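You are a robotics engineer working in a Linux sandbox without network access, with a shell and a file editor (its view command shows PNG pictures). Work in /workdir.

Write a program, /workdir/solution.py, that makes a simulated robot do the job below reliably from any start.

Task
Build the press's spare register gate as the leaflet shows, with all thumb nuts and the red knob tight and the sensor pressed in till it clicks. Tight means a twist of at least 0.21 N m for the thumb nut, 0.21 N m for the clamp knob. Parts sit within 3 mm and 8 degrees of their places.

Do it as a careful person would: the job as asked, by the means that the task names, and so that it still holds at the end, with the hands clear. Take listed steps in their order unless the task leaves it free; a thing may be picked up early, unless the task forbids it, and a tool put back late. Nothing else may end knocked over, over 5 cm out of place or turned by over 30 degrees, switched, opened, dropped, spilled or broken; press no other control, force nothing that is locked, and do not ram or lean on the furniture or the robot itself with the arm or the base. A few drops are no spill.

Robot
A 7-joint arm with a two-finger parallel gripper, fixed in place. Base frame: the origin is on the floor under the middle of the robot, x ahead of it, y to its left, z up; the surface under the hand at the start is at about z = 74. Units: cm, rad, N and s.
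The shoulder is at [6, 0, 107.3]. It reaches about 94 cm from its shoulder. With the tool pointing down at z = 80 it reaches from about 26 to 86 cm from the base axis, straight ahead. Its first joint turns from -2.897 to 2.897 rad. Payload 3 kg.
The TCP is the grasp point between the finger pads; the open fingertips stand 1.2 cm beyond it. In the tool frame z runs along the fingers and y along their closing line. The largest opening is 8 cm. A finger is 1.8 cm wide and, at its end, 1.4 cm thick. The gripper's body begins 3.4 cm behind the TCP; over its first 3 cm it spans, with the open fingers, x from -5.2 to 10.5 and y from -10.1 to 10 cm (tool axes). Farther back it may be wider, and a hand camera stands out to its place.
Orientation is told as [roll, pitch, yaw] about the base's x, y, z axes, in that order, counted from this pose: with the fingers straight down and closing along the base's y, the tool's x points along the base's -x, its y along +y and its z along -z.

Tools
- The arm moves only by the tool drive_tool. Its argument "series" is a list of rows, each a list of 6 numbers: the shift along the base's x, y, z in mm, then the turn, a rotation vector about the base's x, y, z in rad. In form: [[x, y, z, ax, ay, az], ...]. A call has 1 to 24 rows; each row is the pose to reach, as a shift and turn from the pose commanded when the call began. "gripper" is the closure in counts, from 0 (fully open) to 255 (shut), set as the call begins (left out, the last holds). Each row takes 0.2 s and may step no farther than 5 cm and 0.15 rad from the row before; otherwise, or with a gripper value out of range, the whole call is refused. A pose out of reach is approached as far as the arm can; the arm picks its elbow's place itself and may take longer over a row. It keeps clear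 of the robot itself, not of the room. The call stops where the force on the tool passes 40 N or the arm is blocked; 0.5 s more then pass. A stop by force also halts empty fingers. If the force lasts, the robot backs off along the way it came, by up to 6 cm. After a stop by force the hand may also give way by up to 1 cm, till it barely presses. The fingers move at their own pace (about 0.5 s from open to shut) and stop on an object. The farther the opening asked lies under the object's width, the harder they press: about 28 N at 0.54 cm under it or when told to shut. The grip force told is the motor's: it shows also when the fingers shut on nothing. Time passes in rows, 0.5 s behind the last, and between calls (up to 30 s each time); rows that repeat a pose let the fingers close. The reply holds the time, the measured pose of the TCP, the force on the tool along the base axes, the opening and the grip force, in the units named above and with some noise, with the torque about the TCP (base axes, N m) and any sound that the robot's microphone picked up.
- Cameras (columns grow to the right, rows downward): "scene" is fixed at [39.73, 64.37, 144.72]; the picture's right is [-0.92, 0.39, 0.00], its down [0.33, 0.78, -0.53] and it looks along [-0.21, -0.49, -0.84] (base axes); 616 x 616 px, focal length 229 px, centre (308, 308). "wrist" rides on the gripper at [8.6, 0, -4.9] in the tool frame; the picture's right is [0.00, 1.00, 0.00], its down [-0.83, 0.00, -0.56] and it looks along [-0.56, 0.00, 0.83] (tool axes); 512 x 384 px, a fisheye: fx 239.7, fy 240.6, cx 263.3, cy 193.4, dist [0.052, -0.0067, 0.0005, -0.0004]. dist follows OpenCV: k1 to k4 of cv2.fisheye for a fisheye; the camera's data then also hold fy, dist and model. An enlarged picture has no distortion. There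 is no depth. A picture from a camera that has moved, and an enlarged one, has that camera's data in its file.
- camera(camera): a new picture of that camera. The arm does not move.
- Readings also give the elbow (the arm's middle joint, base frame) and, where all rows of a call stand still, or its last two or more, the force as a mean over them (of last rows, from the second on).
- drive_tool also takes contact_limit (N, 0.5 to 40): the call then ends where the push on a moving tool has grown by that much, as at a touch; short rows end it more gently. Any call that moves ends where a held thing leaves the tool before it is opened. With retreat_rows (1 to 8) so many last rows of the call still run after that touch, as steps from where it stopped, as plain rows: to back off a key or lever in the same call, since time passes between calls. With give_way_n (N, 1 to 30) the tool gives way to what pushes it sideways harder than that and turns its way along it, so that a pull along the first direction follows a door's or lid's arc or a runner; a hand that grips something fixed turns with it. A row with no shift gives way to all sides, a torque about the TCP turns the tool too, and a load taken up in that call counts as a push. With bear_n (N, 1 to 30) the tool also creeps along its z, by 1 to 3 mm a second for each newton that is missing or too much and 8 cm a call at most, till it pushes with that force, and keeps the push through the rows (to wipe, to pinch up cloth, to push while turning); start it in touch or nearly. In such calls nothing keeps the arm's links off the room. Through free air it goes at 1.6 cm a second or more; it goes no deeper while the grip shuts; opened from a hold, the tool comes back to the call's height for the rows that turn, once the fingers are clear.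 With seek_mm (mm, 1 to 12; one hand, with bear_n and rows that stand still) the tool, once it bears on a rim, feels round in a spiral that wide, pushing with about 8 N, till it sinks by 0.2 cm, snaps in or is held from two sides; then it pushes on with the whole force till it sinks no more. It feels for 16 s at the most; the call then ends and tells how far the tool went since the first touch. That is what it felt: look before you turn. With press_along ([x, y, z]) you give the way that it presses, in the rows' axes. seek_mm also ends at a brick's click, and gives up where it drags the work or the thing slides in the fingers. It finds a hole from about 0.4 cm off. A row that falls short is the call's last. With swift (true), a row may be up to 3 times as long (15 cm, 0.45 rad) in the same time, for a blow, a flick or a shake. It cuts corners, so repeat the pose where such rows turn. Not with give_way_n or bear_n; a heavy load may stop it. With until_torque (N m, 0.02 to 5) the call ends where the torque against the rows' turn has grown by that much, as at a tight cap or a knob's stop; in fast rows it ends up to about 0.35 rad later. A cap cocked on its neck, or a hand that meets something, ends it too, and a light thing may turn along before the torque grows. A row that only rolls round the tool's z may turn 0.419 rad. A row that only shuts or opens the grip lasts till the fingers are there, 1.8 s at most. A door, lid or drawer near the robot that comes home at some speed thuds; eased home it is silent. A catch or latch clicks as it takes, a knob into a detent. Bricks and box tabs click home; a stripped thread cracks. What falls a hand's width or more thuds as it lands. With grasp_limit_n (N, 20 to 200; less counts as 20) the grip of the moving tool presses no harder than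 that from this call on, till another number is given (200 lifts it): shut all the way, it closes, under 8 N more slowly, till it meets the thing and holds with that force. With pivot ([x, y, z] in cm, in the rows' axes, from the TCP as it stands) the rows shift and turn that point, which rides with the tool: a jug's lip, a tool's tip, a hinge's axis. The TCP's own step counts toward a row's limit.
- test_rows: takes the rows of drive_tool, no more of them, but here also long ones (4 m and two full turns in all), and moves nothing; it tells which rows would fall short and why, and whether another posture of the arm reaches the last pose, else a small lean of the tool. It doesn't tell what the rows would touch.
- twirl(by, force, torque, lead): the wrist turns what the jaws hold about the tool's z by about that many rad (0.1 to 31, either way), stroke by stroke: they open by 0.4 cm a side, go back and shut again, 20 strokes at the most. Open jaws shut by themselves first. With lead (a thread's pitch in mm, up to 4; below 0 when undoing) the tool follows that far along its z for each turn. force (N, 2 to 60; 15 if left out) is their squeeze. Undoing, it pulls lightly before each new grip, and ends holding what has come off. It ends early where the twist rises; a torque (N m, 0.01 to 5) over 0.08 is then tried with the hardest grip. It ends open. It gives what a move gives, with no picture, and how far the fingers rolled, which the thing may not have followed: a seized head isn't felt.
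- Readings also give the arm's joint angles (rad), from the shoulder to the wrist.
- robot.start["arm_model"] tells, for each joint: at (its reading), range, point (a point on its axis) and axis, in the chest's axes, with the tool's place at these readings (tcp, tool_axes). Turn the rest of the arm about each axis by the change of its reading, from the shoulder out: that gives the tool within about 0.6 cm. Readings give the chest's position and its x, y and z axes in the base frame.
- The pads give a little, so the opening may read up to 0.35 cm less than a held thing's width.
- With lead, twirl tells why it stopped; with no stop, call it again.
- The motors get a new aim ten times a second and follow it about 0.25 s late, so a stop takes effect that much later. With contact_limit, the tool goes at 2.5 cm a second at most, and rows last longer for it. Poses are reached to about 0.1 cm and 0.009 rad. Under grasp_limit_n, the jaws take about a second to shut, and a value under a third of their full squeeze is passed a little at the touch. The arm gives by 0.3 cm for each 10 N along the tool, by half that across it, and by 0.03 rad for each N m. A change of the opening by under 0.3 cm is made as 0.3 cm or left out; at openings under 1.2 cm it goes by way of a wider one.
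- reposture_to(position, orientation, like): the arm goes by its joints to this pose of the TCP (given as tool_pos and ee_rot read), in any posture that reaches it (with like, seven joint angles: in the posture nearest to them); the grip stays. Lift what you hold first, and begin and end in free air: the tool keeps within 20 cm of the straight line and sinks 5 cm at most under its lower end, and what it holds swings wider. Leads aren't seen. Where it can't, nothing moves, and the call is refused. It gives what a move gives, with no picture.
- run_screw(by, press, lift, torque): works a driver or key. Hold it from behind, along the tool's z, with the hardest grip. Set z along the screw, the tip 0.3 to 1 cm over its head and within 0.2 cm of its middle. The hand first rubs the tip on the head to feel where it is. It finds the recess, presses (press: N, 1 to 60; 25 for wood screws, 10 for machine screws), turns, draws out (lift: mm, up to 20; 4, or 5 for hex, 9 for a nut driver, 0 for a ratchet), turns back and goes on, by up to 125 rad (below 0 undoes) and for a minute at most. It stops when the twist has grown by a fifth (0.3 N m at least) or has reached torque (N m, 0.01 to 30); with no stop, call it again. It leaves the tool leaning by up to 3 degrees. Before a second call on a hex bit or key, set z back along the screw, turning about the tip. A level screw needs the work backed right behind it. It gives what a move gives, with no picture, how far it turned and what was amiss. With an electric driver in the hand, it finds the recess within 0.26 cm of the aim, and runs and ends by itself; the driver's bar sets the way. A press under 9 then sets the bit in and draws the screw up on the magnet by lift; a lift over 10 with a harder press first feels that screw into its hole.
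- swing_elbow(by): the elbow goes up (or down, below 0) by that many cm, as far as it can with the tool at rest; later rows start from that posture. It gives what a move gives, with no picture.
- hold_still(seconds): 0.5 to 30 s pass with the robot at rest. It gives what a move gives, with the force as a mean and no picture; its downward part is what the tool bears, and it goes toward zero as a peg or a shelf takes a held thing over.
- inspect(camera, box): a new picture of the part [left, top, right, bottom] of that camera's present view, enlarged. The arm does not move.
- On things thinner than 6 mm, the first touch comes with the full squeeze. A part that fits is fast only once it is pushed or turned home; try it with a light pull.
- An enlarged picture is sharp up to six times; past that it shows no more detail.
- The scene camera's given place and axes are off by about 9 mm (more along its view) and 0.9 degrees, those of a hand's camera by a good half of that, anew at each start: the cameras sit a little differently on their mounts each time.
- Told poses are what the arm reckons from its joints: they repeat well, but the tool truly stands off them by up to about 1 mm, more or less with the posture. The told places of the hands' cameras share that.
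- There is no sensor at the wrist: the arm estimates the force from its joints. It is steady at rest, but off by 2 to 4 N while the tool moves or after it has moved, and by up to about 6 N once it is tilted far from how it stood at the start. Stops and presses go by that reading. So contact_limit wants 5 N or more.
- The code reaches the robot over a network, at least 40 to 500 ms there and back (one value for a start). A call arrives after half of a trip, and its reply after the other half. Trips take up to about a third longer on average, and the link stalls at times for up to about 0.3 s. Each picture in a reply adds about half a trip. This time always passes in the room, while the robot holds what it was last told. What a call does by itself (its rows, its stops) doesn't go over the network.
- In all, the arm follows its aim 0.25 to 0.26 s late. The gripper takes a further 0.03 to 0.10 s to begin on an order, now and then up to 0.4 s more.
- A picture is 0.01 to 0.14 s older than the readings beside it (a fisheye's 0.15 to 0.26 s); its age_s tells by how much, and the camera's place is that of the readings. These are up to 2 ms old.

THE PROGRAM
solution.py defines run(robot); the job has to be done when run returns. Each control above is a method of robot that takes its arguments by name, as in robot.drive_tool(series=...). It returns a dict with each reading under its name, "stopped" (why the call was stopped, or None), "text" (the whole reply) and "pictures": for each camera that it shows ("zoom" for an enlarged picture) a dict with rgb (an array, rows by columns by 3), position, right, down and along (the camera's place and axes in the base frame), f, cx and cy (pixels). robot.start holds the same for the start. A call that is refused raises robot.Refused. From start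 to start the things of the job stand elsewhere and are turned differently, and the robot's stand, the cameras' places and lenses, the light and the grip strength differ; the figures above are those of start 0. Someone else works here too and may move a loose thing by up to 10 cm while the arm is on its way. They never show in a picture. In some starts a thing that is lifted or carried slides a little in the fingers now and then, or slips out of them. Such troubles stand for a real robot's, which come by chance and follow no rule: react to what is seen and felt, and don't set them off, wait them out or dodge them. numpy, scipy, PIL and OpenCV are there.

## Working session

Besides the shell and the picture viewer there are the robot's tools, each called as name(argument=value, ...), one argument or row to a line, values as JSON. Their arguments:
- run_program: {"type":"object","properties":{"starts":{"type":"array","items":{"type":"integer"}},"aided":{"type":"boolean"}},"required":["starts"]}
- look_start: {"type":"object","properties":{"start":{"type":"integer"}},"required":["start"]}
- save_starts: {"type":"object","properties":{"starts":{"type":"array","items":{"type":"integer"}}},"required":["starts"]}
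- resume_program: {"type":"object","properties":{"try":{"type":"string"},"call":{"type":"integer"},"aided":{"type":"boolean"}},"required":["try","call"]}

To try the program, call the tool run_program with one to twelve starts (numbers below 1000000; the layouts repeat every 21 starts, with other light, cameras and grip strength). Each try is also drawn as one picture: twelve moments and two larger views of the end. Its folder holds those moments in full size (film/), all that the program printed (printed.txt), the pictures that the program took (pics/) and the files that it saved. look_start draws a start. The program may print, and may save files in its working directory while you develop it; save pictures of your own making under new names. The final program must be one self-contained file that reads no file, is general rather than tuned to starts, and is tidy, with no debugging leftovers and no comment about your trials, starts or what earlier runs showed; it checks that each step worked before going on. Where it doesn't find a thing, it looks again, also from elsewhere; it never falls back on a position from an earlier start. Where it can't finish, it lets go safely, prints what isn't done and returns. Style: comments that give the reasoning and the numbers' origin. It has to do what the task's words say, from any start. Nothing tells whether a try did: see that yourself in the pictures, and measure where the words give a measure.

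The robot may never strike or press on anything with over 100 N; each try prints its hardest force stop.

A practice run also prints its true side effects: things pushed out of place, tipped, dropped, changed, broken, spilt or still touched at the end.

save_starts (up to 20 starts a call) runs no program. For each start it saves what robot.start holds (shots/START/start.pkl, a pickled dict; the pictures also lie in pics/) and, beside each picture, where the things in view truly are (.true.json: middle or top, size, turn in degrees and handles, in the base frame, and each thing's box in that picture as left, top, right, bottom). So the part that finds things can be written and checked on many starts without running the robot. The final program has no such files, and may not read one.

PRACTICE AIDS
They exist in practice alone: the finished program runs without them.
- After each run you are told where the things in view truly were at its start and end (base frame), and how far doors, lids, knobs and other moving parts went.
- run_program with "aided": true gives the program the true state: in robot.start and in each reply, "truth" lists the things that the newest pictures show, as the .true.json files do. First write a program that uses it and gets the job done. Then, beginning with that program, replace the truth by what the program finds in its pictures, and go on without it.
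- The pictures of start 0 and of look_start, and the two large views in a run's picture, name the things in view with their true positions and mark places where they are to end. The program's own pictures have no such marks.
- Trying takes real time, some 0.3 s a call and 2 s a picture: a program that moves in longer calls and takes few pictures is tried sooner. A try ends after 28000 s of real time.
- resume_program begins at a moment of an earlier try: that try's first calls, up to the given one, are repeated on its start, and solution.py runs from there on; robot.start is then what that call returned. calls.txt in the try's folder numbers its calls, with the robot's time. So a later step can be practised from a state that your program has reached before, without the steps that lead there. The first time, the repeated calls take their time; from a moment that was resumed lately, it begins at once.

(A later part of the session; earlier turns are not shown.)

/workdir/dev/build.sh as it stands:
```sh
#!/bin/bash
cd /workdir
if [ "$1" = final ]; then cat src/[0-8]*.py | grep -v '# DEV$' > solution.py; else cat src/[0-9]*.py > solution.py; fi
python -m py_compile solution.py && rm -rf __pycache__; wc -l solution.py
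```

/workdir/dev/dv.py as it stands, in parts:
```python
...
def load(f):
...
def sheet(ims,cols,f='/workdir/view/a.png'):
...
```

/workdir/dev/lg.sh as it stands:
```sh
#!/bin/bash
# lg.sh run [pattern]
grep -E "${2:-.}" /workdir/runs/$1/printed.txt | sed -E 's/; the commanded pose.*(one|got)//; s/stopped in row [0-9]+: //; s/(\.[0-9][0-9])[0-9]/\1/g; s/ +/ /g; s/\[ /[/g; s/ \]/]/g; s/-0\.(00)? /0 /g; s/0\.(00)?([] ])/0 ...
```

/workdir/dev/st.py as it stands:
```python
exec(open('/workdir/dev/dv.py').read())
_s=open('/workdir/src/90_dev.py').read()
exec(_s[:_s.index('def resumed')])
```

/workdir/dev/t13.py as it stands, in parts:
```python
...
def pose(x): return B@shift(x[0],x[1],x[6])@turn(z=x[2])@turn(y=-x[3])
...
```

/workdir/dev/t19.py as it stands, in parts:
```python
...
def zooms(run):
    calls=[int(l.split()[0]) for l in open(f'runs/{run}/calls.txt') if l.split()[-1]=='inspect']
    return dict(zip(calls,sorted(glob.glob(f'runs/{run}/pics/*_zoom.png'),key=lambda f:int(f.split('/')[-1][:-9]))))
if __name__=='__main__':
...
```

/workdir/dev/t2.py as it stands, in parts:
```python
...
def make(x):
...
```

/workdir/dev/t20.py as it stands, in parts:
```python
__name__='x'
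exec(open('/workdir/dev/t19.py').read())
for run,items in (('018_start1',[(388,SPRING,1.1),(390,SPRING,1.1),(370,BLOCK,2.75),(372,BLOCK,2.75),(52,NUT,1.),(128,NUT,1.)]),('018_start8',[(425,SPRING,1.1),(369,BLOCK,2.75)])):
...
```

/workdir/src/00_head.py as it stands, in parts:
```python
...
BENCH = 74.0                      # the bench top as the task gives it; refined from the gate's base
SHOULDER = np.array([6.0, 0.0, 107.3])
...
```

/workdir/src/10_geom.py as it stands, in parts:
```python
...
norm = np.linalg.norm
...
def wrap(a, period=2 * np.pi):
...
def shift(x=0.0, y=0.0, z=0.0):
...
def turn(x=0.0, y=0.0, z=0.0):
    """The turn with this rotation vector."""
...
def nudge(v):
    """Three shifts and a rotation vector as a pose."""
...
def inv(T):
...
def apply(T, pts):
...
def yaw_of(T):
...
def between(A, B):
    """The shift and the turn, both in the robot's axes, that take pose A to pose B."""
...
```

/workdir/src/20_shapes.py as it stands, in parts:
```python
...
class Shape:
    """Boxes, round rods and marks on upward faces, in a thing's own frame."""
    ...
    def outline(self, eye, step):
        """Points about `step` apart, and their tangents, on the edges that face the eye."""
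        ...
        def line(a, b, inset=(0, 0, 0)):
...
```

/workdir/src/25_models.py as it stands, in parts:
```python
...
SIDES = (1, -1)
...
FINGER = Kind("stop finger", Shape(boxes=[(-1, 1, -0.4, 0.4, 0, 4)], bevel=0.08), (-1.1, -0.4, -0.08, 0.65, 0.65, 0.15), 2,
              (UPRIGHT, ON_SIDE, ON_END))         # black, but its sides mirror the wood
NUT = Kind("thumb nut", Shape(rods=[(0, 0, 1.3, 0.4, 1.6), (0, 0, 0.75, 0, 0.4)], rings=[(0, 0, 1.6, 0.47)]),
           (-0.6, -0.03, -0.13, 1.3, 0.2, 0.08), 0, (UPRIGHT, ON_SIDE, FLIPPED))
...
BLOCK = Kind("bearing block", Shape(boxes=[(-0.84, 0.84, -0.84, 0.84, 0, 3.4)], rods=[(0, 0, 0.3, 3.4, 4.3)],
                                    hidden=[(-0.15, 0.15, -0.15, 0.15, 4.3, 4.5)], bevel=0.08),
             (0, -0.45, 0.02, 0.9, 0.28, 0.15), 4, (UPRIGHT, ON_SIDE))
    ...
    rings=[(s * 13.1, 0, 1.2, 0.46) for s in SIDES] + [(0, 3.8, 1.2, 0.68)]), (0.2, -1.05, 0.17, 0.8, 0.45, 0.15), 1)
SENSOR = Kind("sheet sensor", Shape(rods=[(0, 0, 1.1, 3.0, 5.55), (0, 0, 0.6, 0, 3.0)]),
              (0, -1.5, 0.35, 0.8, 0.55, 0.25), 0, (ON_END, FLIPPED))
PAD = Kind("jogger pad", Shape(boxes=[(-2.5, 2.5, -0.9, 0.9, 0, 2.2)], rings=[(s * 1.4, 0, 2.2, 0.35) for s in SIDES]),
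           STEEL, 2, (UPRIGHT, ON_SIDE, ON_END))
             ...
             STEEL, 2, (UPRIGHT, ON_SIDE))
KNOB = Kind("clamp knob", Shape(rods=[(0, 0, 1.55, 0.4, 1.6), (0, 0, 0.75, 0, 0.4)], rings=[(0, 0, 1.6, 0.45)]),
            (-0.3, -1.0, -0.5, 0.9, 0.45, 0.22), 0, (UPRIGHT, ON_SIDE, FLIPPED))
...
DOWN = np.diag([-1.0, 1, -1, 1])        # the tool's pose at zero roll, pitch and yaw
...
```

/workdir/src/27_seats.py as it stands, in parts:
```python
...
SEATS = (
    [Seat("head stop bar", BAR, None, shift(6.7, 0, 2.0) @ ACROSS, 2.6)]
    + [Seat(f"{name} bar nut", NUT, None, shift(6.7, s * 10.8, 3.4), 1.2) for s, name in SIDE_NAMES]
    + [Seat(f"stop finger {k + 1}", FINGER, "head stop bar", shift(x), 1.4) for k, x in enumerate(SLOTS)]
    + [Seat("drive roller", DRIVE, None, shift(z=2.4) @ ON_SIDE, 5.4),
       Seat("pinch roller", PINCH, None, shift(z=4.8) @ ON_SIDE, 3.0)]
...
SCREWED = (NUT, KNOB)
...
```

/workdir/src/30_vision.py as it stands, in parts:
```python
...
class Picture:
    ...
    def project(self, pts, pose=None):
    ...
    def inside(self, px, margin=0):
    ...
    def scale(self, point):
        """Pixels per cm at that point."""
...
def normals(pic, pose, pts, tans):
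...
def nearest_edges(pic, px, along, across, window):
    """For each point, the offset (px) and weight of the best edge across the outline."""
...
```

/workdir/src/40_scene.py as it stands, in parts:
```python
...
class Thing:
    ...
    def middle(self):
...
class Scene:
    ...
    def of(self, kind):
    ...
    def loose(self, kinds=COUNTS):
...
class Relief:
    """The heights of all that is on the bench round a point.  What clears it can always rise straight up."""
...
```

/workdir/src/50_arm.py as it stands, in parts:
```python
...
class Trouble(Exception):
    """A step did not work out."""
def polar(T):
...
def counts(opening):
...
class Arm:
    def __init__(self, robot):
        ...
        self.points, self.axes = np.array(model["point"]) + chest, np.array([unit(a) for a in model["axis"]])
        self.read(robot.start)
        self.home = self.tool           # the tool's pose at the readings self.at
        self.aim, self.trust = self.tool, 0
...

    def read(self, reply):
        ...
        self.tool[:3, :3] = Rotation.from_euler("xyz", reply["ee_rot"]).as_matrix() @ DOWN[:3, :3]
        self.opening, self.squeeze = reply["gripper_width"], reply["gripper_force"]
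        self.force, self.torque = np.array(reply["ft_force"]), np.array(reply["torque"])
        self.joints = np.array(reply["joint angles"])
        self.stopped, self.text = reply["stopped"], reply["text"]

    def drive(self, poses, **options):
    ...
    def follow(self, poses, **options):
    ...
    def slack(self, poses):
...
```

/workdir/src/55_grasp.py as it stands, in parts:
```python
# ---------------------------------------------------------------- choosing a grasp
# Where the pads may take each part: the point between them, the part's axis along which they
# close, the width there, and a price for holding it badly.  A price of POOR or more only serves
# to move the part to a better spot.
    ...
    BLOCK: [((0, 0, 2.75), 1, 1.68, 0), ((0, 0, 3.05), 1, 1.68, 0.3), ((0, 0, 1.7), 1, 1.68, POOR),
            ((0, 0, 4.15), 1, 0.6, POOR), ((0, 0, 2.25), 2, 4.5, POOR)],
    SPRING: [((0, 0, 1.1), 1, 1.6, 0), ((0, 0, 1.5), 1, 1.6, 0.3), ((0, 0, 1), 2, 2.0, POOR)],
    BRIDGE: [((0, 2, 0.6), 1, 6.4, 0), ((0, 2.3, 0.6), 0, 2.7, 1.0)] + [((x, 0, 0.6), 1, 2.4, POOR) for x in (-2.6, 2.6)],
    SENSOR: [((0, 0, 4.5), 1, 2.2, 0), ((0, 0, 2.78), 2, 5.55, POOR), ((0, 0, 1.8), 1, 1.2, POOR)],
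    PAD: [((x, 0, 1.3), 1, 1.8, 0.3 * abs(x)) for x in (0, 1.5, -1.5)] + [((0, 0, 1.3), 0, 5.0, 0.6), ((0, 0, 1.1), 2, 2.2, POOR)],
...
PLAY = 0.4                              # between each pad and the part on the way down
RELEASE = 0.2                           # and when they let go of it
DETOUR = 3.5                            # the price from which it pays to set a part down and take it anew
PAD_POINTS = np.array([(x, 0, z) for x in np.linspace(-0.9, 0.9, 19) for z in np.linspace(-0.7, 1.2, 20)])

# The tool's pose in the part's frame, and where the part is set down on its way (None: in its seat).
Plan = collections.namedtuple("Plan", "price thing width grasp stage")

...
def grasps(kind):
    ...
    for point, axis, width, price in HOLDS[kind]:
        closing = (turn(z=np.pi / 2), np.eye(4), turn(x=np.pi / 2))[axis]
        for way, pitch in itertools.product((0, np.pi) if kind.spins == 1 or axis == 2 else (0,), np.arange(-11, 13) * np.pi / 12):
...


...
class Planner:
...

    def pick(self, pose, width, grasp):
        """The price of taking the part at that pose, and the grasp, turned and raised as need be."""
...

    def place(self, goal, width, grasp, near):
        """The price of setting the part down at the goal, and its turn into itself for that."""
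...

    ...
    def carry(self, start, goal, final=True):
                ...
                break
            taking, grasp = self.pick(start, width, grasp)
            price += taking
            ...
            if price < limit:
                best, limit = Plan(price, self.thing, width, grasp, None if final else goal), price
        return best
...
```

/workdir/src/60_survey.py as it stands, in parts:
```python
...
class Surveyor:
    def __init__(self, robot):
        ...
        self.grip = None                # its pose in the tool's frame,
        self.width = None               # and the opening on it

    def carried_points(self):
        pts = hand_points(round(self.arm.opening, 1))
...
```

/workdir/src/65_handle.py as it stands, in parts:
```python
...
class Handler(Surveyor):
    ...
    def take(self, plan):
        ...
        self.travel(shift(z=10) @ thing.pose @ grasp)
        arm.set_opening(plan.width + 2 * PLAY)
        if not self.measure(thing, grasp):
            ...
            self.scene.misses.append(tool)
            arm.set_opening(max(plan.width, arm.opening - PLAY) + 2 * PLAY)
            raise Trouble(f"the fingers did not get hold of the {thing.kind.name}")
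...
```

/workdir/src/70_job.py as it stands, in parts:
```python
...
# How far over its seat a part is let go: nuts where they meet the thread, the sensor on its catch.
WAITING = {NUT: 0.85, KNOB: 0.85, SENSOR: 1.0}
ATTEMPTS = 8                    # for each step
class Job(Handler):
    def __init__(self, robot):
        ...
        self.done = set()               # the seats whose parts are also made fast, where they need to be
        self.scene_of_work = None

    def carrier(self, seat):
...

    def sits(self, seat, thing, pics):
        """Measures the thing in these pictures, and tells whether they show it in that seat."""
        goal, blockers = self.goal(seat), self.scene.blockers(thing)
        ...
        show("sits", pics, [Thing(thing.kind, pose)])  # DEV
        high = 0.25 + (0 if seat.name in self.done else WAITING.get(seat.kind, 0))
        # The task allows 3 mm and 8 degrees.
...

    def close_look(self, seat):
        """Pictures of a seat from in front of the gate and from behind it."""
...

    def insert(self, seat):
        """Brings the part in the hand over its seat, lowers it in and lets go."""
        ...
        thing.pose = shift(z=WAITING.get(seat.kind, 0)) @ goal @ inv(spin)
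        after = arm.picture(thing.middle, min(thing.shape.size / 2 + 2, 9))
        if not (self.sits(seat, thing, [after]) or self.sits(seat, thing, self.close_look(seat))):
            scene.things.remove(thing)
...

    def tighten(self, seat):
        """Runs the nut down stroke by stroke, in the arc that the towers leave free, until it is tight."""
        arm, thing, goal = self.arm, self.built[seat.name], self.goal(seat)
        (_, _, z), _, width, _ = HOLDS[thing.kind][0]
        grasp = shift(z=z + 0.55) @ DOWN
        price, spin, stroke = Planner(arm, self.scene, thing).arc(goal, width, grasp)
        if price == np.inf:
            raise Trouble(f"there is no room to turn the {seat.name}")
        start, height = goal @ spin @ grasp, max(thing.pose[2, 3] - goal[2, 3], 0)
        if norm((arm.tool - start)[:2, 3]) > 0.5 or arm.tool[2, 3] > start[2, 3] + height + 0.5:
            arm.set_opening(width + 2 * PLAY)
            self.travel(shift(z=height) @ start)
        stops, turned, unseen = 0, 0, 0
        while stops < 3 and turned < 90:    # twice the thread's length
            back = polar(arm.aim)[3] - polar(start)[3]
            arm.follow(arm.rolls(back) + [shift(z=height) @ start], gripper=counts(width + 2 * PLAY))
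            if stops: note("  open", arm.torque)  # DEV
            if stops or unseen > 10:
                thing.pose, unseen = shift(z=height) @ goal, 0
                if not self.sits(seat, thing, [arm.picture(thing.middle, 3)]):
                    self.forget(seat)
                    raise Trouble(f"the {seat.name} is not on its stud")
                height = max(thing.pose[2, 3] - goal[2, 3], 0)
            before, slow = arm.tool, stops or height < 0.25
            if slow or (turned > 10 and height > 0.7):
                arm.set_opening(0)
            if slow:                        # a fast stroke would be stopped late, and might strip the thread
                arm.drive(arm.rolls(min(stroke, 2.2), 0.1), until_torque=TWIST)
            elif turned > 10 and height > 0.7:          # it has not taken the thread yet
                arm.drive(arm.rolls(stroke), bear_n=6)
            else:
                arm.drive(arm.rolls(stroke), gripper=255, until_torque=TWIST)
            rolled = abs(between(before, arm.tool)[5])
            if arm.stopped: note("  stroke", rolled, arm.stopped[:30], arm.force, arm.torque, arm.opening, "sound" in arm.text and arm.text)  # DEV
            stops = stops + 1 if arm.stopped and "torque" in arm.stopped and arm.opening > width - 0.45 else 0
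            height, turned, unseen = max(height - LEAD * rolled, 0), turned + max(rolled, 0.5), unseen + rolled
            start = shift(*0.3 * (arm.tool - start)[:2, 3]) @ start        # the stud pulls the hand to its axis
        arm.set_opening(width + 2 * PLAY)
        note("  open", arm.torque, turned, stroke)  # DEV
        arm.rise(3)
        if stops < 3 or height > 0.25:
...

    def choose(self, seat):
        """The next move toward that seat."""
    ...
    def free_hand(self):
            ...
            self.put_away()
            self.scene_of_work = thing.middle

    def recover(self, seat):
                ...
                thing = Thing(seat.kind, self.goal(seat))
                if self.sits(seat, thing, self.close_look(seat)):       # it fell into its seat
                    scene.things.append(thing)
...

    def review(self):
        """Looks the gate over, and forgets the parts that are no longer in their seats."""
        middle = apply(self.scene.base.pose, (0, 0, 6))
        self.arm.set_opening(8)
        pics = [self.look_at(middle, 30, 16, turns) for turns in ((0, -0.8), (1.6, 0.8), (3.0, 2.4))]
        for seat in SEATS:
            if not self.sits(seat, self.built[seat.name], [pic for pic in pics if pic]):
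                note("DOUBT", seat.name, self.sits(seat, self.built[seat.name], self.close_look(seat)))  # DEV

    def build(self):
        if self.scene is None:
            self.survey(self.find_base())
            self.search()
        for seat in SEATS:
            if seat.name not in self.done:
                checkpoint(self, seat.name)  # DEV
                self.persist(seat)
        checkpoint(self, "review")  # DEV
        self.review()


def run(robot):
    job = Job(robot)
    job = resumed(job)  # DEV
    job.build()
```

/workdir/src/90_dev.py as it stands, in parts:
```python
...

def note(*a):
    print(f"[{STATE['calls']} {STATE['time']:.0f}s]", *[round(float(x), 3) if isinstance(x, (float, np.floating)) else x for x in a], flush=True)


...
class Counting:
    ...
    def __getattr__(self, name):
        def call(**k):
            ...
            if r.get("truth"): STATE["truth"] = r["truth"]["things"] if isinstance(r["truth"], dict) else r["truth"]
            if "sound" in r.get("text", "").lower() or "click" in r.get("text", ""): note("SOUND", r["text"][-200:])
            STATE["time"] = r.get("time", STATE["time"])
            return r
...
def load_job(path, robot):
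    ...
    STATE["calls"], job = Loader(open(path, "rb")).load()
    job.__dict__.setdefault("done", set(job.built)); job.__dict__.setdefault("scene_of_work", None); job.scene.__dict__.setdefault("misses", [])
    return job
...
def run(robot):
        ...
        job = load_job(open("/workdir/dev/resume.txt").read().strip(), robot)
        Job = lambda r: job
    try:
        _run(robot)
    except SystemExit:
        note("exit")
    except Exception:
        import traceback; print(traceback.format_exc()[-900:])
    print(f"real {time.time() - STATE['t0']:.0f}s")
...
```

View /workdir/view/a.png

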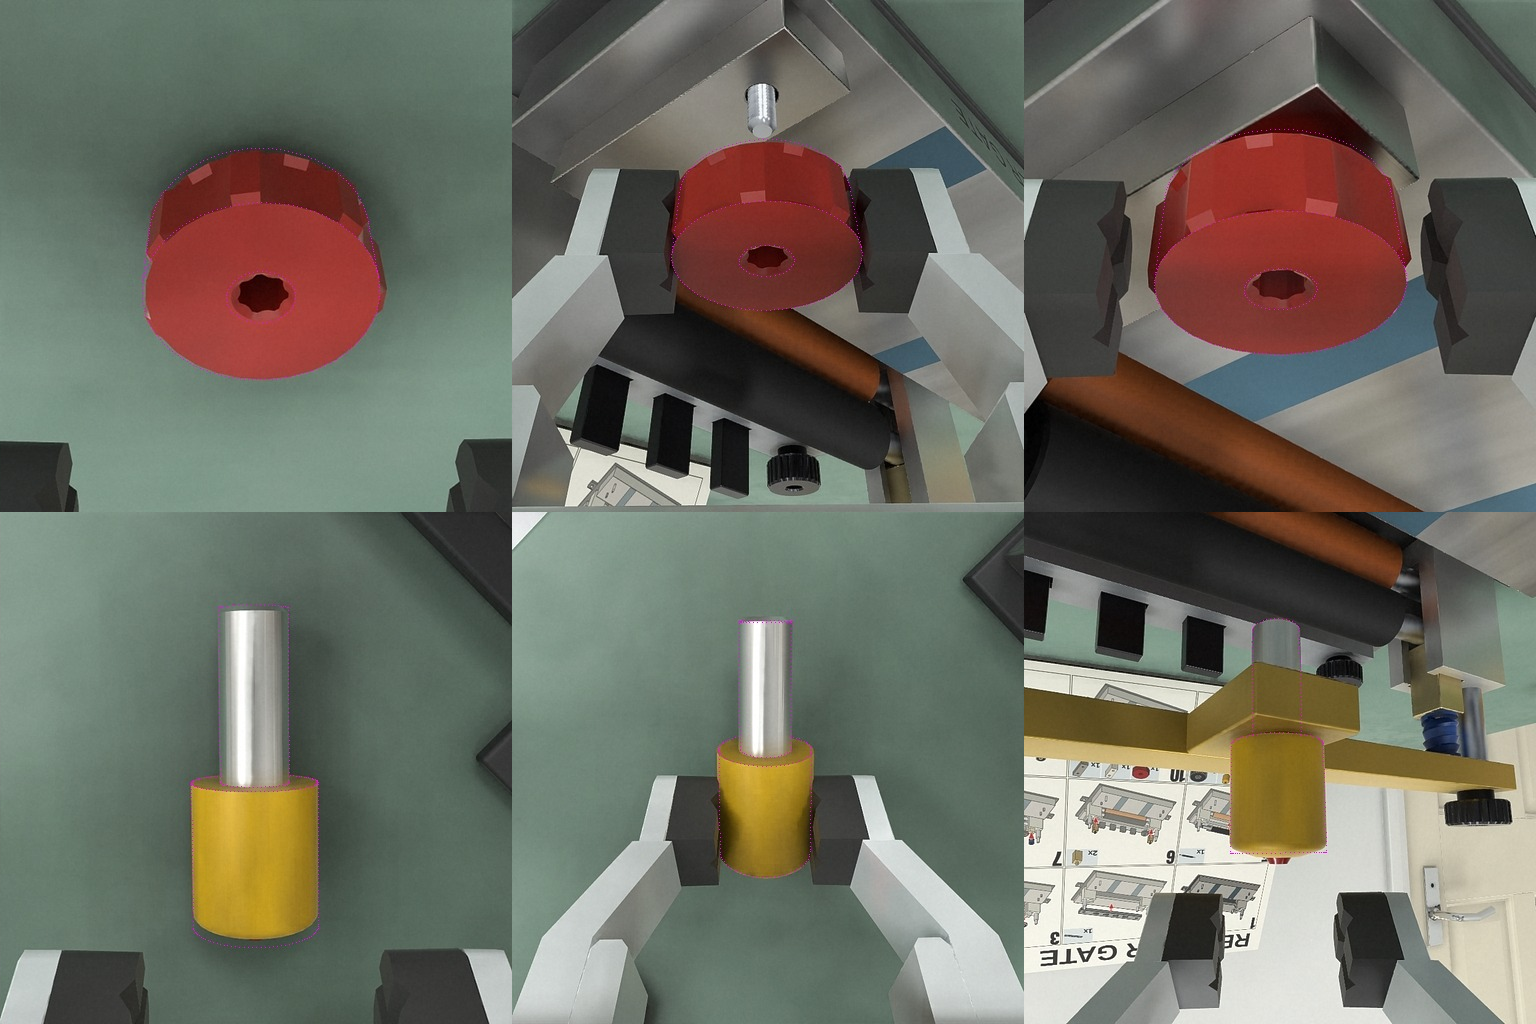

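```bash
cd /workdir; cat > dev/t21.py <<'E'
__name__='x'
exec(open('/workdir/dev/t19.py').read())
run='019_start8'
job=load_job(f'runs/{run}/state803.pkl',None); M=job.arm.mount
calls=[int(l.split()[0]) for l in open(f'runs/{run}/calls.txt') if l.split()[-1]=='inspect' and int(l.split()[0])>397]
fs=sorted(glob.glob(f'runs/{run}/pics/*_zoom.png'),key=lambda f:int(f.split('/')[-1][:-9]))
print(len(calls),len(fs)); Z=dict(zip(calls[::-1],fs[::-1]))
def P(c):
    p=Pic(load(Z[c]),M); return p
def pfit(make,x0,views,poses,sig):
    # alternate: edges, then least squares on sizes and poses
    x=np.r_[x0,np.zeros(6*len(poses))]; n=len(x0)
    for w in (.25,.15,.1,.06,.06):
        sh=make(x[:n]); obs=[]
        for p,k in views:
            T=poses[k]@nudge(x[n+6*k:n+6*k+6]); eye=apply(inv(T),p.eye); step=4/p.scale(T[:3,3])
            pts,tans=sh.outline(eye,step); px,al,ac=normals(p,T,pts,tans); off,wt=nearest_edges(p,px,al,ac,max(2.5,w*p.scale(T[:3,3])))
            ok=p.inside(px,4)*wt
            D=[]
            for j in range(n):
                d=x[:n].copy(); d[j]+=1e-4; q=make(d).outline(eye,step)[0]; D.append((q-pts)/1e-4 if len(q)==len(pts) else 0*pts)
            obs.append((p,k,pts,np.array(D),px+off[:,None]*ac,ac,ok))
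        x1=x.copy()
        def res(y):
            r=[ok*((p.project(apply(poses[k]@nudge(y[n+6*k:n+6*k+6]),pts+np.tensordot(y[:n]-x1[:n],D,1)))-tg)*ac).sum(1) for p,k,pts,D,tg,ac,ok in obs]
            return np.concatenate(r+[np.repeat((y[:n]-x0)/.3,4),np.repeat(y[n:]/np.concatenate(sig),9)])
        x=least_squares(res,x,loss='cauchy').x
    print(x[:n],x[n:].reshape(-1,6))
g=job.goal(SEATS[-1])
ks=[c for c in calls if 666<c<=671]; print(ks)
pfit(lambda v:Shape(rods=[(0,0,v[0],v[1],v[2])],rings=[(0,0,v[2],v[3])]),np.array([1.5,.4,1.6,.42]),[(P(ks[0]),0),(P(ks[1]),0),(P(788),1),(P(799),1),(P(830 if 830 in Z else calls[-2]),1),(P(calls[-1]),1)],[shift(52.82,13.62,74.0),g],[np.array([.2,.2,.03,.002,.002,.001]),np.array([.1,.1,.03,.002,.002,.001])])
ks=[c for c in calls if 587<c<=593]; th=load_job(f'runs/{run}/state587.pkl',None).scene.of(SENSOR)[0]
pfit(lambda v:Shape(rods=[(0,0,v[0],3.0,v[1]),(0,0,v[2],v[3],3.0)]),np.array([1.1,5.38,.55,0]),[(P(ks[0]),0),(P(ks[1]),0),(P(629),1)],[th.pose,job.goal(SEATS[-4])],[np.array([.05,.2,.2,.05,.02,.001]),np.array([.1,.1,.05,.01,.01,.001])])
E
python dev/t21.py
```

```text
95 96
[669, 671]
[1.502 0.496 1.612 0.405] [[-0.15   0.091 -0.004  0.    -0.     0.   ]
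 [-0.08   0.105  0.004 -0.001  0.001 -0.   ]]
[1.098 5.379 0.54  0.084] [[-0.022  0.011 -0.055 -0.008  0.007 -0.   ]
 [ 0.169  0.042 -0.082 -0.009 -0.001  0.   ]]
```

```bash
cd /workdir; python - <<'E'
s=open('src/25_models.py').read()
s=s.replace("Shape(rods=[(0, 0, 1.55, 0.4, 1.6), (0, 0, 0.75, 0, 0.4)], rings=[(0, 0, 1.6, 0.45)])","Shape(rods=[(0, 0, 1.5, 0.48, 1.6), (0, 0, 0.75, 0, 0.48)], rings=[(0, 0, 1.6, 0.405)])")
s=s.replace("Shape(rods=[(0, 0, 1.1, 3.0, 5.55), (0, 0, 0.6, 0, 3.0)])","Shape(rods=[(0, 0, 1.1, 3.0, 5.38), (0, 0, 0.54, 0.05, 3.0)], hidden=[(-0.2, 0.2, -0.2, 0.2, 5.38, 5.55)])")
open('src/25_models.py','w').write(s)
s=open('src/55_grasp.py').read()
s=s.replace("SENSOR: [((0, 0, 4.5), 1, 2.2, 0), ((0, 0, 2.78), 2, 5.55, POOR), ((0, 0, 1.8), 1, 1.2, POOR)]","SENSOR: [((0, 0, 4.4), 1, 2.2, 0), ((0, 0, 2.78), 2, 5.55, POOR)] + [((0, 0, z), 1, 1.08, POOR) for z in (1.8, 1.0)]")
open('src/55_grasp.py','w').write(s)
E
cat > dev/t22.py <<'E'
exec(open('/workdir/dev/st.py').read())
def plot(S,c,r=22,px=420,extra=()):
    R=Relief(S,np.array(c),2*r/400,(0,)); h=R.widened[0]-S.bench
    im=cv2.applyColorMap(np.clip(np.sqrt(np.maximum(h,0)/14)*255,0,255).astype(np.uint8),cv2.COLORMAP_TURBO)[::-1,::-1,::-1]
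    return np.ascontiguousarray(im)
if __name__=='__main__':
    j0=load_job('runs/022_start0/state026.pkl',None); j2=load_job(glob.glob('runs/022_start2/state0*.pkl')[0],None)
    b=max(j0.scene.of(BLOCK),key=lambda t:t.middle[0]); s=j2.scene.of(SENSOR)[0]
    sheet([plot(j0.scene,b.middle,16),plot(j2.scene,s.middle,16)],2)
    for j,t in ((j0,b),(j2,s)):
        pl=Planner(j.arm,j.scene,t); print(t.kind.name,t.middle)
        rows=[]
        for price,w,G in grasps(t.kind):
            turns,pr=pl.options(t.pose,G,j.arm.tool)
            for T in (t.pose@turns@G if len(turns) else []):
                g=pl.gaps(t.pose,T[None],w+2*PLAY)[0,0]; sl=min(j.arm.slack(np.array([T,shift(z=8)@T])))
                rows.append((min(g,.3)+min(sl,.3),w,apply(inv(t.pose)@T,(0,0,.5)).round(1),round(np.degrees(np.arccos(-T[2,2]))),round(polar(T)[3],1),round(g,2),round(sl,2)))
        for r in sorted(rows,key=lambda r:-r[0])[:8]: print(*r[1:])
E
python dev/t22.py; dev/lg.sh 022_start2 "found|gone|=====" | cut -c1-70| tail -12
```

```text
bearing block [73.813 51.381 76.254]
0.6 [ 0.  -0.   4.2] 45 3.3 0.28 0.18
0.6 [ 0.  -0.   4.2] 45 0.1 -0.15 0.51
1.68 [ 0. -0.  3.] 45 3.3 -0.82 0.18
1.68 [-0.  -0.   2.8] 30 1.7 1.54 -1.0
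1.68 [ 0.  -0.   2.8] 45 -1.4 1.63 -1.0
1.68 [-0.  -0.   3.1] 30 1.7 1.84 -1.0
1.68 [0.  0.  3.1] 45 -1.4 1.93 -1.0
1.68 [-0.   0.   1.7] 30 1.7 0.49 -1.0
sheet sensor [65.828  6.451 75.069]
5.55 [ 0.  -0.   2.8] 15 -1.9 -0.26 0.51
5.55 [ 0.  -0.   2.8] 15 -1.9 -0.26 0.51
5.55 [ 0.  -0.   2.8] 15 -1.9 -0.26 0.51
5.55 [ 0.  -0.   2.8] 15 -1.9 -0.26 0.51
5.55 [ 0.  -0.   2.8] 15 -1.9 -0.26 0.51
5.55 [ 0.  -0.   2.8] 15 -1.9 -0.26 0.51
5.55 [ 0.  -0.   2.8] 15 -1.9 -0.26 0.51
5.55 [ 0.  -0.   2.8] 15 -1.9 -0.26 0.51
[26 46s] found bearing block [-2.85 -22.16 0] [0 0 1.] .66
[26 46s] found thumb nut [16.13 -32.15 .01] [0 0 1.] .90
[26 46s] found thumb nut [13.31 -2.89 .01] [0 0 1.] .84
[26 46s] found thumb nut [-6.05 -35.5 -0] [0 0 1.] .84
[26 46s] found thumb nut [-8.88 -19.25 0] [0 0 1.] .81
[26 46s] found sheet sensor [11.03 -19.24 1.09] [-1. 0 0] .39
[26 46s] found bearing block [-18.42 -15.08 -0] [0 0 1.] .45
[26 46s] ===== head stop bar real 68s
[37 85s] found head stop bar [-3.21 2.88 0] [0 0 1.] .84
[52 113s] gone head stop bar .21
[52 113s] found head stop bar [-2.93 22.78 .04] [0 0 1.] .82
[69 142s] ===== left bar nut real 151s
```

View /workdir/view/a.png

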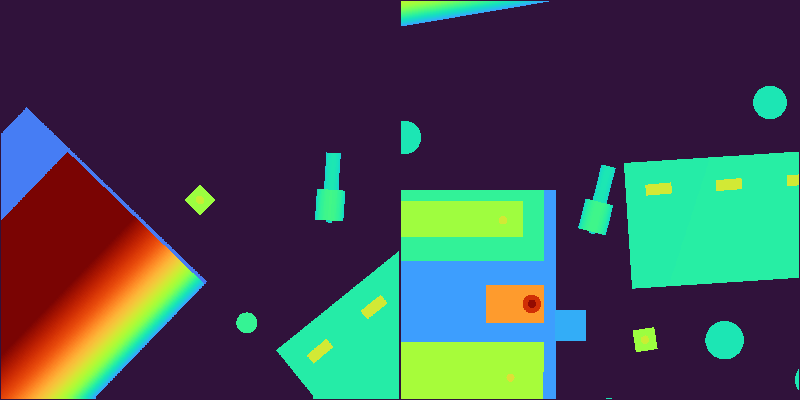

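```bash
cd /workdir; cat > dev/lg.sh <<'E'
#!/bin/bash
# lg.sh run [pattern] [width]
f=/workdir/runs/$1/log.txt; [ -f $f ] || f=/workdir/runs/$1/printed.txt
grep -E "${2:-.}" $f | sed -E 's/; the commanded pose.*(one|got)//; s/stopped in row [0-9]+: //; s/(\.[0-9][0-9])[0-9]+/\1/g; s/ +/ /g; s/\[ /[/g; s/ \]/]/g; s/([[ ])-?0\.0*([] ])/\10\2/g; s/([[ ])-?0\.0*([] ])/\10\2/g; s/([[ -])0\.([0-9])/\1.\2/g; s/^\[([0-9]+) [0-9]+s\]/\1/' | cut -c1-${3:-150}
E
dev/lg.sh 022_start2 | sed -n '/head stop bar real/,/left bar nut real/p'; dev/lg.sh 022_start2 | grep "found head" | head -1; cd runs/022_start2; python ../../dev/m.py ../../view/a.png 3 0.6 v0*gone.jpg
```

```text
26 ===== head stop bar real 68s
26 plan head stop bar 2.69 [59.62 44.80 74.71] pitch 14.99 False
29 far 1.0 [-.01 .02 .02 0 0 0]
31 near .01 [-.01 .02 .03 0 0 0] low .06 T[-5.31 1.07 -.05] 0
head stop bar: the head stop bar is not where it was
37 found head stop bar [-3.21 20.88 0] [0 0 1.] .84
37 plan head stop bar 1.83 [54.30 45.89 74.69] pitch 0 False
40 far .99 [.05 0 .03 0 0 0]
42 near .98 [.04 -.01 .06 0 0 0] low .06 T[-.05 .02 -.06] 0
43 down None [.06 .05 -.01 0 0 0] [1.7 .7 -.6]
44 shut 0 2.8 [1.6 .8 .9] 21.3
head stop bar: the fingers did not get hold of the head stop bar
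52 gone head stop bar .21
52 found head stop bar [-2.93 22.78 .04] [0 0 1.] .82
52 plan head stop bar 1.63 [54.59 47.79 74.72] pitch 0 False
55 far .99 [.01 0 .02 0 0 0]
57 near .99 [.01 0 .05 0 0 0] low .1 T[-.01 .01 -.08] 0
58 down None [.01 -.02 -.01 0 0 0] [1.1 0 0]
59 shut 2.77 2.8 [.6 -.5 .2] 28.1
61 in hand .92 [0 .01 -.02] 0 2.78 T[-.09 .03 -.01] 0
63 in hand .93 [0 0 0] 0 2.78 T[0 .02 -.03] 0
64 carrier .81 [.02 0 .06] [0 0 0]
66 lowered False [.03 -.01 .03 0 0 0] [.4 -.3 -1.2]
69 sits head stop bar .89 .88 [.07 0 .06] [0 0 0] T[.01 -.01 -.04] 0
69 ===== left bar nut real 151s
26 found head stop bar [2.10 19.79 .03] [0 0 1.] .86
```

View /workdir/view/a.png

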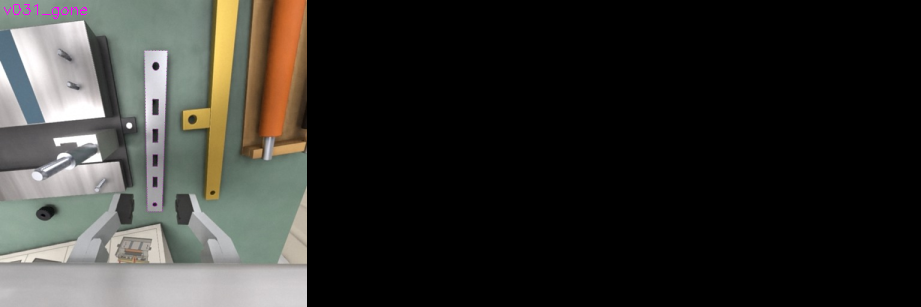

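```bash
cd /workdir; python - <<'E'
s=open('src/55_grasp.py').read()
s=s.replace('''# Where the pads may take each part: the point between them, the part's axis along which they
# close, the width there,''','''# Where the pads may take each part: the point between them, the part's axis along which they
# close (3: between x and y), the width there,''')
s=s.replace('''            ((0, 0, 4.15), 1, 0.6, POOR), ((0, 0, 2.25), 2, 4.5, POOR)],''','''            ((0, 0, 2.25), 2, 4.5, POOR), ((0, 0, 2.75), 3, 2.3, 2.5), ((0, 0, 4.1), 1, 0.6, 3), ((0, 0, 4.1), 3, 0.6, 3)],''')
s=s.replace("closing = (turn(z=np.pi / 2), np.eye(4), turn(x=np.pi / 2))[axis]","closing = (turn(z=np.pi / 2), np.eye(4), turn(x=np.pi / 2), turn(z=np.pi / 4))[axis]")
s=s.replace('''Plan = collections.namedtuple("Plan", "price thing width grasp stage")''','''Plan = collections.namedtuple("Plan", "price thing width play grasp stage")''')
s=s.replace('''RELEASE = 0.2                           # and when they let go of it
''','''RELEASE = 0.2                           # and when they let go of it
# Makeshifts for a tight spot: less play, the hand set off to one side (cm), and their prices.
SQUEEZES = [(PLAY, 0, 0), (0.2, 0, 0.7)] + [(play, side * by, price) for side in SIDES for play, by, price
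                                            in ((PLAY, 0.35, 0.7), (0.2, 0.35, 1.4), (PLAY, 0.65, 1.5))]
''')
old=s[s.index("    def pick(self"):s.index("    def place(self")]
new='''    def pick(self, pose, width, grasp, aside):
        """The price of taking the part at that pose, the pads' play, and the grasp, turned and raised as need be.

        With `aside` the pads may also take it off their middle.
        """
        turns, base = self.options(pose, grasp, self.arm.tool)
        best = np.inf, None, None
        if not len(turns):
            return best
        upright = pose @ turns @ grasp
        base = base + self.reach_price(upright)
        for miss in self.scene.misses:
            base += [1.5 * (norm(between(miss, T) * (1, 1, 1, 3, 3, 3)) < 1) for T in upright]
        for play, by, extra in SQUEEZES:
            if base.min() + extra < best[0] and (aside or not by):
                tools = upright @ shift(x=by)
                gaps = np.minimum(*(self.gaps(pose, T, width + 2 * play) for T in (tools, tools @ shift(z=-2))))
                lift = np.maximum(0.2 - gaps, 0)
                price = base + extra + CRAMPED[:, None] + 2 * lift
                margin, k = np.unravel_index(price.argmin(), price.shape)
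                held = inv(pose) @ shift(z=lift[margin, k]) @ tools[k]
                hold = bite(self.kind, width, held)
                price = price[margin, k] + 8 * max(0.38 - hold, 0)
                if hold > 0.2 and price < best[0]:
                    best = price, play, held
        return best

'''
s=s.replace(old,new)
s=s.replace('''            taking, grasp = self.pick(start, width, grasp)''','''            taking, play, grasp = self.pick(start, width, grasp, not final)''')
s=s.replace("Plan(price, self.thing, width, grasp, None if final else goal)","Plan(price, self.thing, width, play, grasp, None if final else goal)")
open('src/55_grasp.py','w').write(s)

s=open('src/65_handle.py').read()
s=s.replace("arm.set_opening(plan.width + 2 * PLAY)","arm.set_opening(plan.width + 2 * plan.play)")
s=s.replace("arm.set_opening(max(plan.width, arm.opening - PLAY) + 2 * PLAY)","arm.set_opening(max(plan.width + 2 * plan.play, arm.opening))")
s=s.replace("        self.scene_of_work = thing.middle\n","        self.spot, arm.sounds = thing.middle, []\n")
open('src/65_handle.py','w').write(s)

s=open('src/60_survey.py').read()
s=s.replace('''        self.width = None               # and the opening on it
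''','''        self.width = None               # and the opening on it
        self.spot = None                # where the hand was last at work
''')
open('src/60_survey.py','w').write(s)

s=open('src/50_arm.py').read()
s=s.replace('''        self.read(robot.start)
''','''        self.sounds = []
        self.read(robot.start)
''')
s=s.replace('''        self.force, self.torque = np.array(reply["ft_force"]), np.array(reply["torque"])
        self.joints = np.array(reply["joint angles"])
        self.stopped, self.text = reply["stopped"], reply["text"]
''','''        self.force, self.torque = np.array(reply["ft_force"]), np.array(reply["torque"])  # DEV
        self.stopped = reply["stopped"]
        self.sounds += [line for line in reply["text"].splitlines() if line.startswith("heard")]
''')
s=s.replace('''        self.opening, self.squeeze = reply["gripper_width"], reply["gripper_force"]
''','''        self.opening = reply["gripper_width"]
        self.squeeze = reply["gripper_force"]  # DEV
''')
open('src/50_arm.py','w').write(s)

s=open('src/70_job.py').read()
s=s.replace("        self.scene_of_work = None\n","").replace("scene_of_work","spot")
s=s.replace("SENSOR: 1.0}","SENSOR: 0.3}")
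old=s[s.index("    def tighten(self"):s.index("    def choose(self")]
new='''    def tighten(self, seat):
        """Runs the nut down stroke by stroke, in the arc that the towers leave free, until it is tight.

        The pads slip round a nut at 0.35 to 0.55 N m, by the grip's strength: more than is asked for,
        and less than harms the thread.  So a nut at which the twist has risen gets some whole strokes more.
        """
        arm, thing, goal = self.arm, self.built[seat.name], self.goal(seat)
        (_, _, z), _, width, _ = HOLDS[thing.kind][0]
        grasp = shift(z=z + 0.55) @ DOWN
        price, spin, stroke = Planner(arm, self.scene, thing).arc(goal, width, grasp)
        if price == np.inf:
            raise Trouble(f"there is no room to turn the {seat.name}")
        start, height = goal @ spin @ grasp, max(thing.pose[2, 3] - goal[2, 3], 0)
        if norm((arm.tool - shift(z=height) @ start)[:3, 3]) > 0.6:
            arm.set_opening(width + 2 * PLAY)
            self.travel(shift(z=height) @ start)
        stops, turned, unseen = 0, 0, 0
        while turned < 90:                  # twice the thread's length
            back = polar(arm.aim)[3] - polar(start)[3]
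            arm.follow(arm.rolls(back) + [shift(z=height) @ start], gripper=counts(width + 2 * PLAY))
            if stops == 5 or unseen > 10:
                thing.pose, unseen = shift(z=height) @ goal, 0
                if not self.sits(seat, thing, [arm.picture(thing.middle, 3)]):
                    self.forget(seat)
                    raise Trouble(f"the {seat.name} is not on its stud")
                height = max(thing.pose[2, 3] - goal[2, 3], 0)
            if stops == 5:
                break
            before = arm.tool
            if stops >= 3:
                arm.drive(arm.rolls(min(stroke, 1.2)), gripper=255, until_torque=2 * TWIST)
            elif turned > 10 and height > 0.7:          # it has not taken the thread yet
                arm.set_opening(0)
                arm.drive(arm.rolls(stroke), bear_n=6)
            else:
                arm.drive(arm.rolls(stroke), gripper=255, until_torque=TWIST)
            rolled = abs(between(before, arm.tool)[5])
            if arm.stopped or stops: note("  stroke", rolled, (arm.stopped or "")[-75:-40], arm.force, arm.torque[2], arm.opening, height)  # DEV
            if stops >= 3 or (arm.stopped and height < 0.3 and arm.opening > width - 0.45):
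                stops += 1
            height, turned, unseen = max(height - LEAD * rolled, 0), turned + max(rolled, 0.5), unseen + max(rolled, 2 * bool(arm.stopped))
            start = shift(*0.3 * (arm.tool - start)[:2, 3]) @ start        # the stud pulls the hand to its axis
        arm.set_opening(width + 2 * PLAY)
        note("  tight", stops, height, turned, stroke)  # DEV
        arm.rise(3)
        if stops < 5 or height > 0.25:
            raise Trouble(f"the {seat.name} does not come tight")

    def press(self, seat):
        """Pushes the sensor home with the shut fingertips, a little harder each time until it clicks."""
        arm, thing, goal = self.arm, self.built[seat.name], self.goal(seat)
        grasp = shift(z=thing.shape.high[2] + 1.2) @ DOWN
        price, spin = Planner(arm, self.scene, thing).place(goal, 0, grasp, arm.tool)
        if price == np.inf:
            raise Trouble("the hand cannot get over the sensor")
        tool = goal @ spin @ grasp
        arm.set_opening(0)
        self.travel(shift(z=0.8) @ tool)
        for push in (14, 23, 31):           # no push fit takes over 30 N
            touched = not arm.glide(shift(z=-1.3) @ tool, 0.08, contact_limit=push)
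            note("pressed", push, between(tool, arm.tool), arm.force, arm.sounds)  # DEV
            arm.glide(shift(z=0.8) @ tool, 1.0, rest=1)
            if not touched or any("snap" in sound or "click" in sound for sound in arm.sounds):
                break
        arm.glide(shift(z=3) @ tool, 1.0, rest=2)
        thing.pose = goal
        if not (touched and self.confirm(seat, thing, [arm.picture(thing.middle, 4)], True)):
            self.forget(seat)
            raise Trouble("the sensor did not go home")

'''
s=s.replace(old,new)
s=s.replace('''    def sits(self, seat, thing, pics):
        """Measures the thing in these pictures, and tells whether they show it in that seat."""''','''    def sits(self, seat, thing, pics, home=False):
        """Measures the thing in these pictures, and tells whether they show it in that seat, or right `home`."""''')
s=s.replace("high = 0.25 + (0 if seat.name in self.done else WAITING.get(seat.kind, 0))","high = 0.25 + (0 if home else WAITING.get(seat.kind, 0))")
old=s[s.index("    def close_look(self"):s.index("    def insert(self")]
new='''    def confirm(self, seat, thing, pics, home=False):
        """Like sits, but in doubt it looks again, from in front of the gate and from behind it."""
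        if pics and self.sits(seat, thing, pics, home):
            return True
        point = apply(self.goal(seat), thing.shape.middle)
        ahead = yaw_of(self.scene.base.pose) - np.arctan2(point[1], point[0] - SHOULDER[0])
        pics = [self.look_at(point, 20, thing.shape.size / 2 + 3, wrap(ahead + way + np.array([0, 0.5, -0.5, 1, -1])))
                for way in (0, np.pi)]
        return any(pics) and self.sits(seat, thing, [pic for pic in pics if pic], home)

'''
s=s.replace(old,new)
s=s.replace('''        after = arm.picture(thing.middle, min(thing.shape.size / 2 + 2, 9))
        if not (self.sits(seat, thing, [after]) or self.sits(seat, thing, self.close_look(seat))):''','''        if not self.confirm(seat, thing, [arm.picture(thing.middle, min(thing.shape.size / 2 + 2, 9))]):''')
s=s.replace("if self.sits(seat, thing, self.close_look(seat)):       # it fell into its seat","if self.confirm(seat, thing, []):       # it fell into its seat")
old=s[s.index("    def review(self"):]
new='''    def review(self):
        """Looks the gate over; tells whether the parts that nothing shuts in are all still in their seats."""
        middle = apply(self.scene.base.pose, (0, 0, 6))
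        self.arm.set_opening(8)
        pics = [self.look_at(middle, 30, 16, turns) for turns in ((0, -0.8), (1.6, 0.8), (3.0, 2.4))]
        for seat in SEATS:
            if seat.kind in (FINGER, NUT, SENSOR, PAD, KNOB):
                if not self.confirm(seat, self.built[seat.name], [pic for pic in pics if pic], True):
                    print(f"{seat.name}: it is no longer in its seat")
                    self.spot = self.goal(seat)[:3, 3]
                    self.forget(seat)
        return len(self.done) == len(SEATS)

    def build(self):
        if self.scene is None:  # DEV
            self.survey(self.find_base()); self.search()  # DEV
        if False:  # DEV
         self.survey(self.find_base())
         self.search()
        for _ in range(2):
            for seat in SEATS:
                if seat.name not in self.done:
                    checkpoint(self, seat.name)  # DEV
                    self.persist(seat)
            checkpoint(self, "review")  # DEV
            if self.review():
                break

    def withdraw(self):
        """Puts down whatever the hand still holds, and leaves it well over the gate."""
        arm = self.arm
        try:
            self.free_hand()
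        except Trouble as trouble:
            print(trouble)
            if self.held is not None:       # the nearest support is the safest
                self.touch_down(shift(z=self.scene.bench - arm.aim[2, 3]) @ arm.aim)
        arm.rise(max(BENCH + 30 - arm.tool[2, 3], 1), 2.5)


def run(robot):
    job = Job(robot)
    job = resumed(job)  # DEV
    try:
        job.build()
    except Trouble as trouble:
        print(f"Stopped: {trouble}.")
    job.withdraw()
    left = [seat.name for seat in SEATS if seat.name not in job.done]
    print(f"Not done: {', '.join(left)}." if left else "The gate is built.")
'''
s=s.replace(old,new)
s=s.replace('''        if self.scene is None:  # DEV
            self.survey(self.find_base()); self.search()  # DEV
        if False:  # DEV
         self.survey(self.find_base())
         self.search()
''','''        self.survey(self.find_base())
        self.search()
''')
open('src/70_job.py','w').write(s)

s=open('src/90_dev.py').read()
s=s.replace('''def note(*a):
    print(f"[{STATE['calls']} {STATE['time']:.0f}s]", *[round(float(x), 3) if isinstance(x, (float, np.floating)) else x for x in a], flush=True)
''','''_print = print


def note(*a):
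    with open("log.txt", "a") as f:
        _print(f"[{STATE['calls']} {STATE['time']:.0f}s]", *[round(float(x), 3) if isinstance(x, (float, np.floating)) else x for x in a], file=f)


def print(*a, **k):
    _print(*a, **k); note("PRINT", *a)
''')
s=s.replace('''            if "sound" in r.get("text", "").lower() or "click" in r.get("text", ""): note("SOUND", r["text"][-200:])
''','''            for l in r.get("text", "").splitlines():
                if l.startswith("heard"): print(STATE["calls"], l)
            if r.get("stopped") and "as was asked" not in r["stopped"] and "amount asked" not in r["stopped"] and "it sank" not in r["stopped"]: note("STOP", r["stopped"])
''')
s=s.replace('''job.__dict__.setdefault("scene_of_work", None);''','''job.__dict__.setdefault("spot", None); job.arm.__dict__.setdefault("sounds", []);''')
s=s.replace('''        Job = lambda r: job
''','''        Job = lambda r: job
        job.find_base = lambda: None
        real_survey = job.survey
        def first(pics=()):
            del job.survey, job.find_base
        job.survey = first
''')
open('src/90_dev.py','w').write(s)
s=open('dev/st.py').read()
open('dev/st.py','w').write(s+"\nprint=_print\ndef note(*a): pass\ndef show(*a): pass\n")
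E
cat > dev/t23.py <<'E'
exec(open('/workdir/dev/st.py').read())
def dry(path):
    j=load_job(path,None); S=j.scene; out=f'{path.split("/")[1]} n{len(S.things)} c{len(S.clutter)}: '; t=time.time()
    lean=lambda T:int(round(np.degrees(np.arccos(-T[2,2]))))
    for seat in SEATS:
        if seat.name in j.built: continue
        for k in range(5):
            try: p=j.choose(seat)
            except Trouble: 
                out+=f'{seat.kind.name.split()[-1]} NONE; '
                if not S.loose([seat.kind]): S.things.append(Thing(seat.kind,np.eye(4)))
                p=Plan(0,S.loose([seat.kind])[0],0,0,None,None); break
            if p.price>2 or p.stage is not None: out+=f'{p.thing.kind.name.split()[-1]} {p.price:.1f}/{lean(p.thing.pose@p.grasp)}/w{p.width}'+('t' if p.play<.3 else '')+('->S ' if p.stage is not None else '; ')
            if p.stage is None: break
            p.thing.pose=p.stage
        th=p.thing; th.pose=j.goal(seat); th.seated=True; j.built[seat.name]=th
        if seat.kind in SCREWED: out+=f'arc{Planner(j.arm,S,th).arc(th.pose,HOLDS[th.kind][0][2],shift(z=1.55)@DOWN)[2]:.1f} '
    print(out,round(time.time()-t),flush=True)
if __name__=='__main__':
    for r in sys.argv[1:]: dry(sorted(glob.glob(f'runs/{r}/state*.pkl'))[0])
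E
python dev/t23.py 022_start0 022_start2 018_start1 018_start8
```

```text
022_start0 n25 c937: bar 3.2/15/w2.8; arc1.7 arc1.0 block 4.6/45/w2.3->S arc3.0 arc3.0 sensor 0.2/0/w2.2->S sensor 2.7/45/w2.2; arc1.5  21
022_start2 n25 c834: bar 3.7/15/w2.8; arc1.7 arc1.1 arc3.0 arc3.0 sensor 4.3/30/w5.55->S sensor 2.6/45/w2.2; arc0.9  32
018_start1 n25 c845: bar 3.5/0/w2.8->S bar 2.2/15/w2.8; arc1.8 arc1.1 arc3.0 nut 0.7/15/w2.8->S arc3.0 sensor 2.4/45/w2.2; guide 2.1/15/w2.4; arc0.9  20
018_start8 n25 c2486: bar 2.6/0/w2.8; arc1.8 arc0.9 arc3.0 nut 0.6/15/w2.8->S arc3.0 sensor 1.1/30/w2.2->S sensor 2.4/45/w2.2; arc1.4  14
```

```bash
cd /workdir; dev/build.sh
```

```text
1940 solution.py
```

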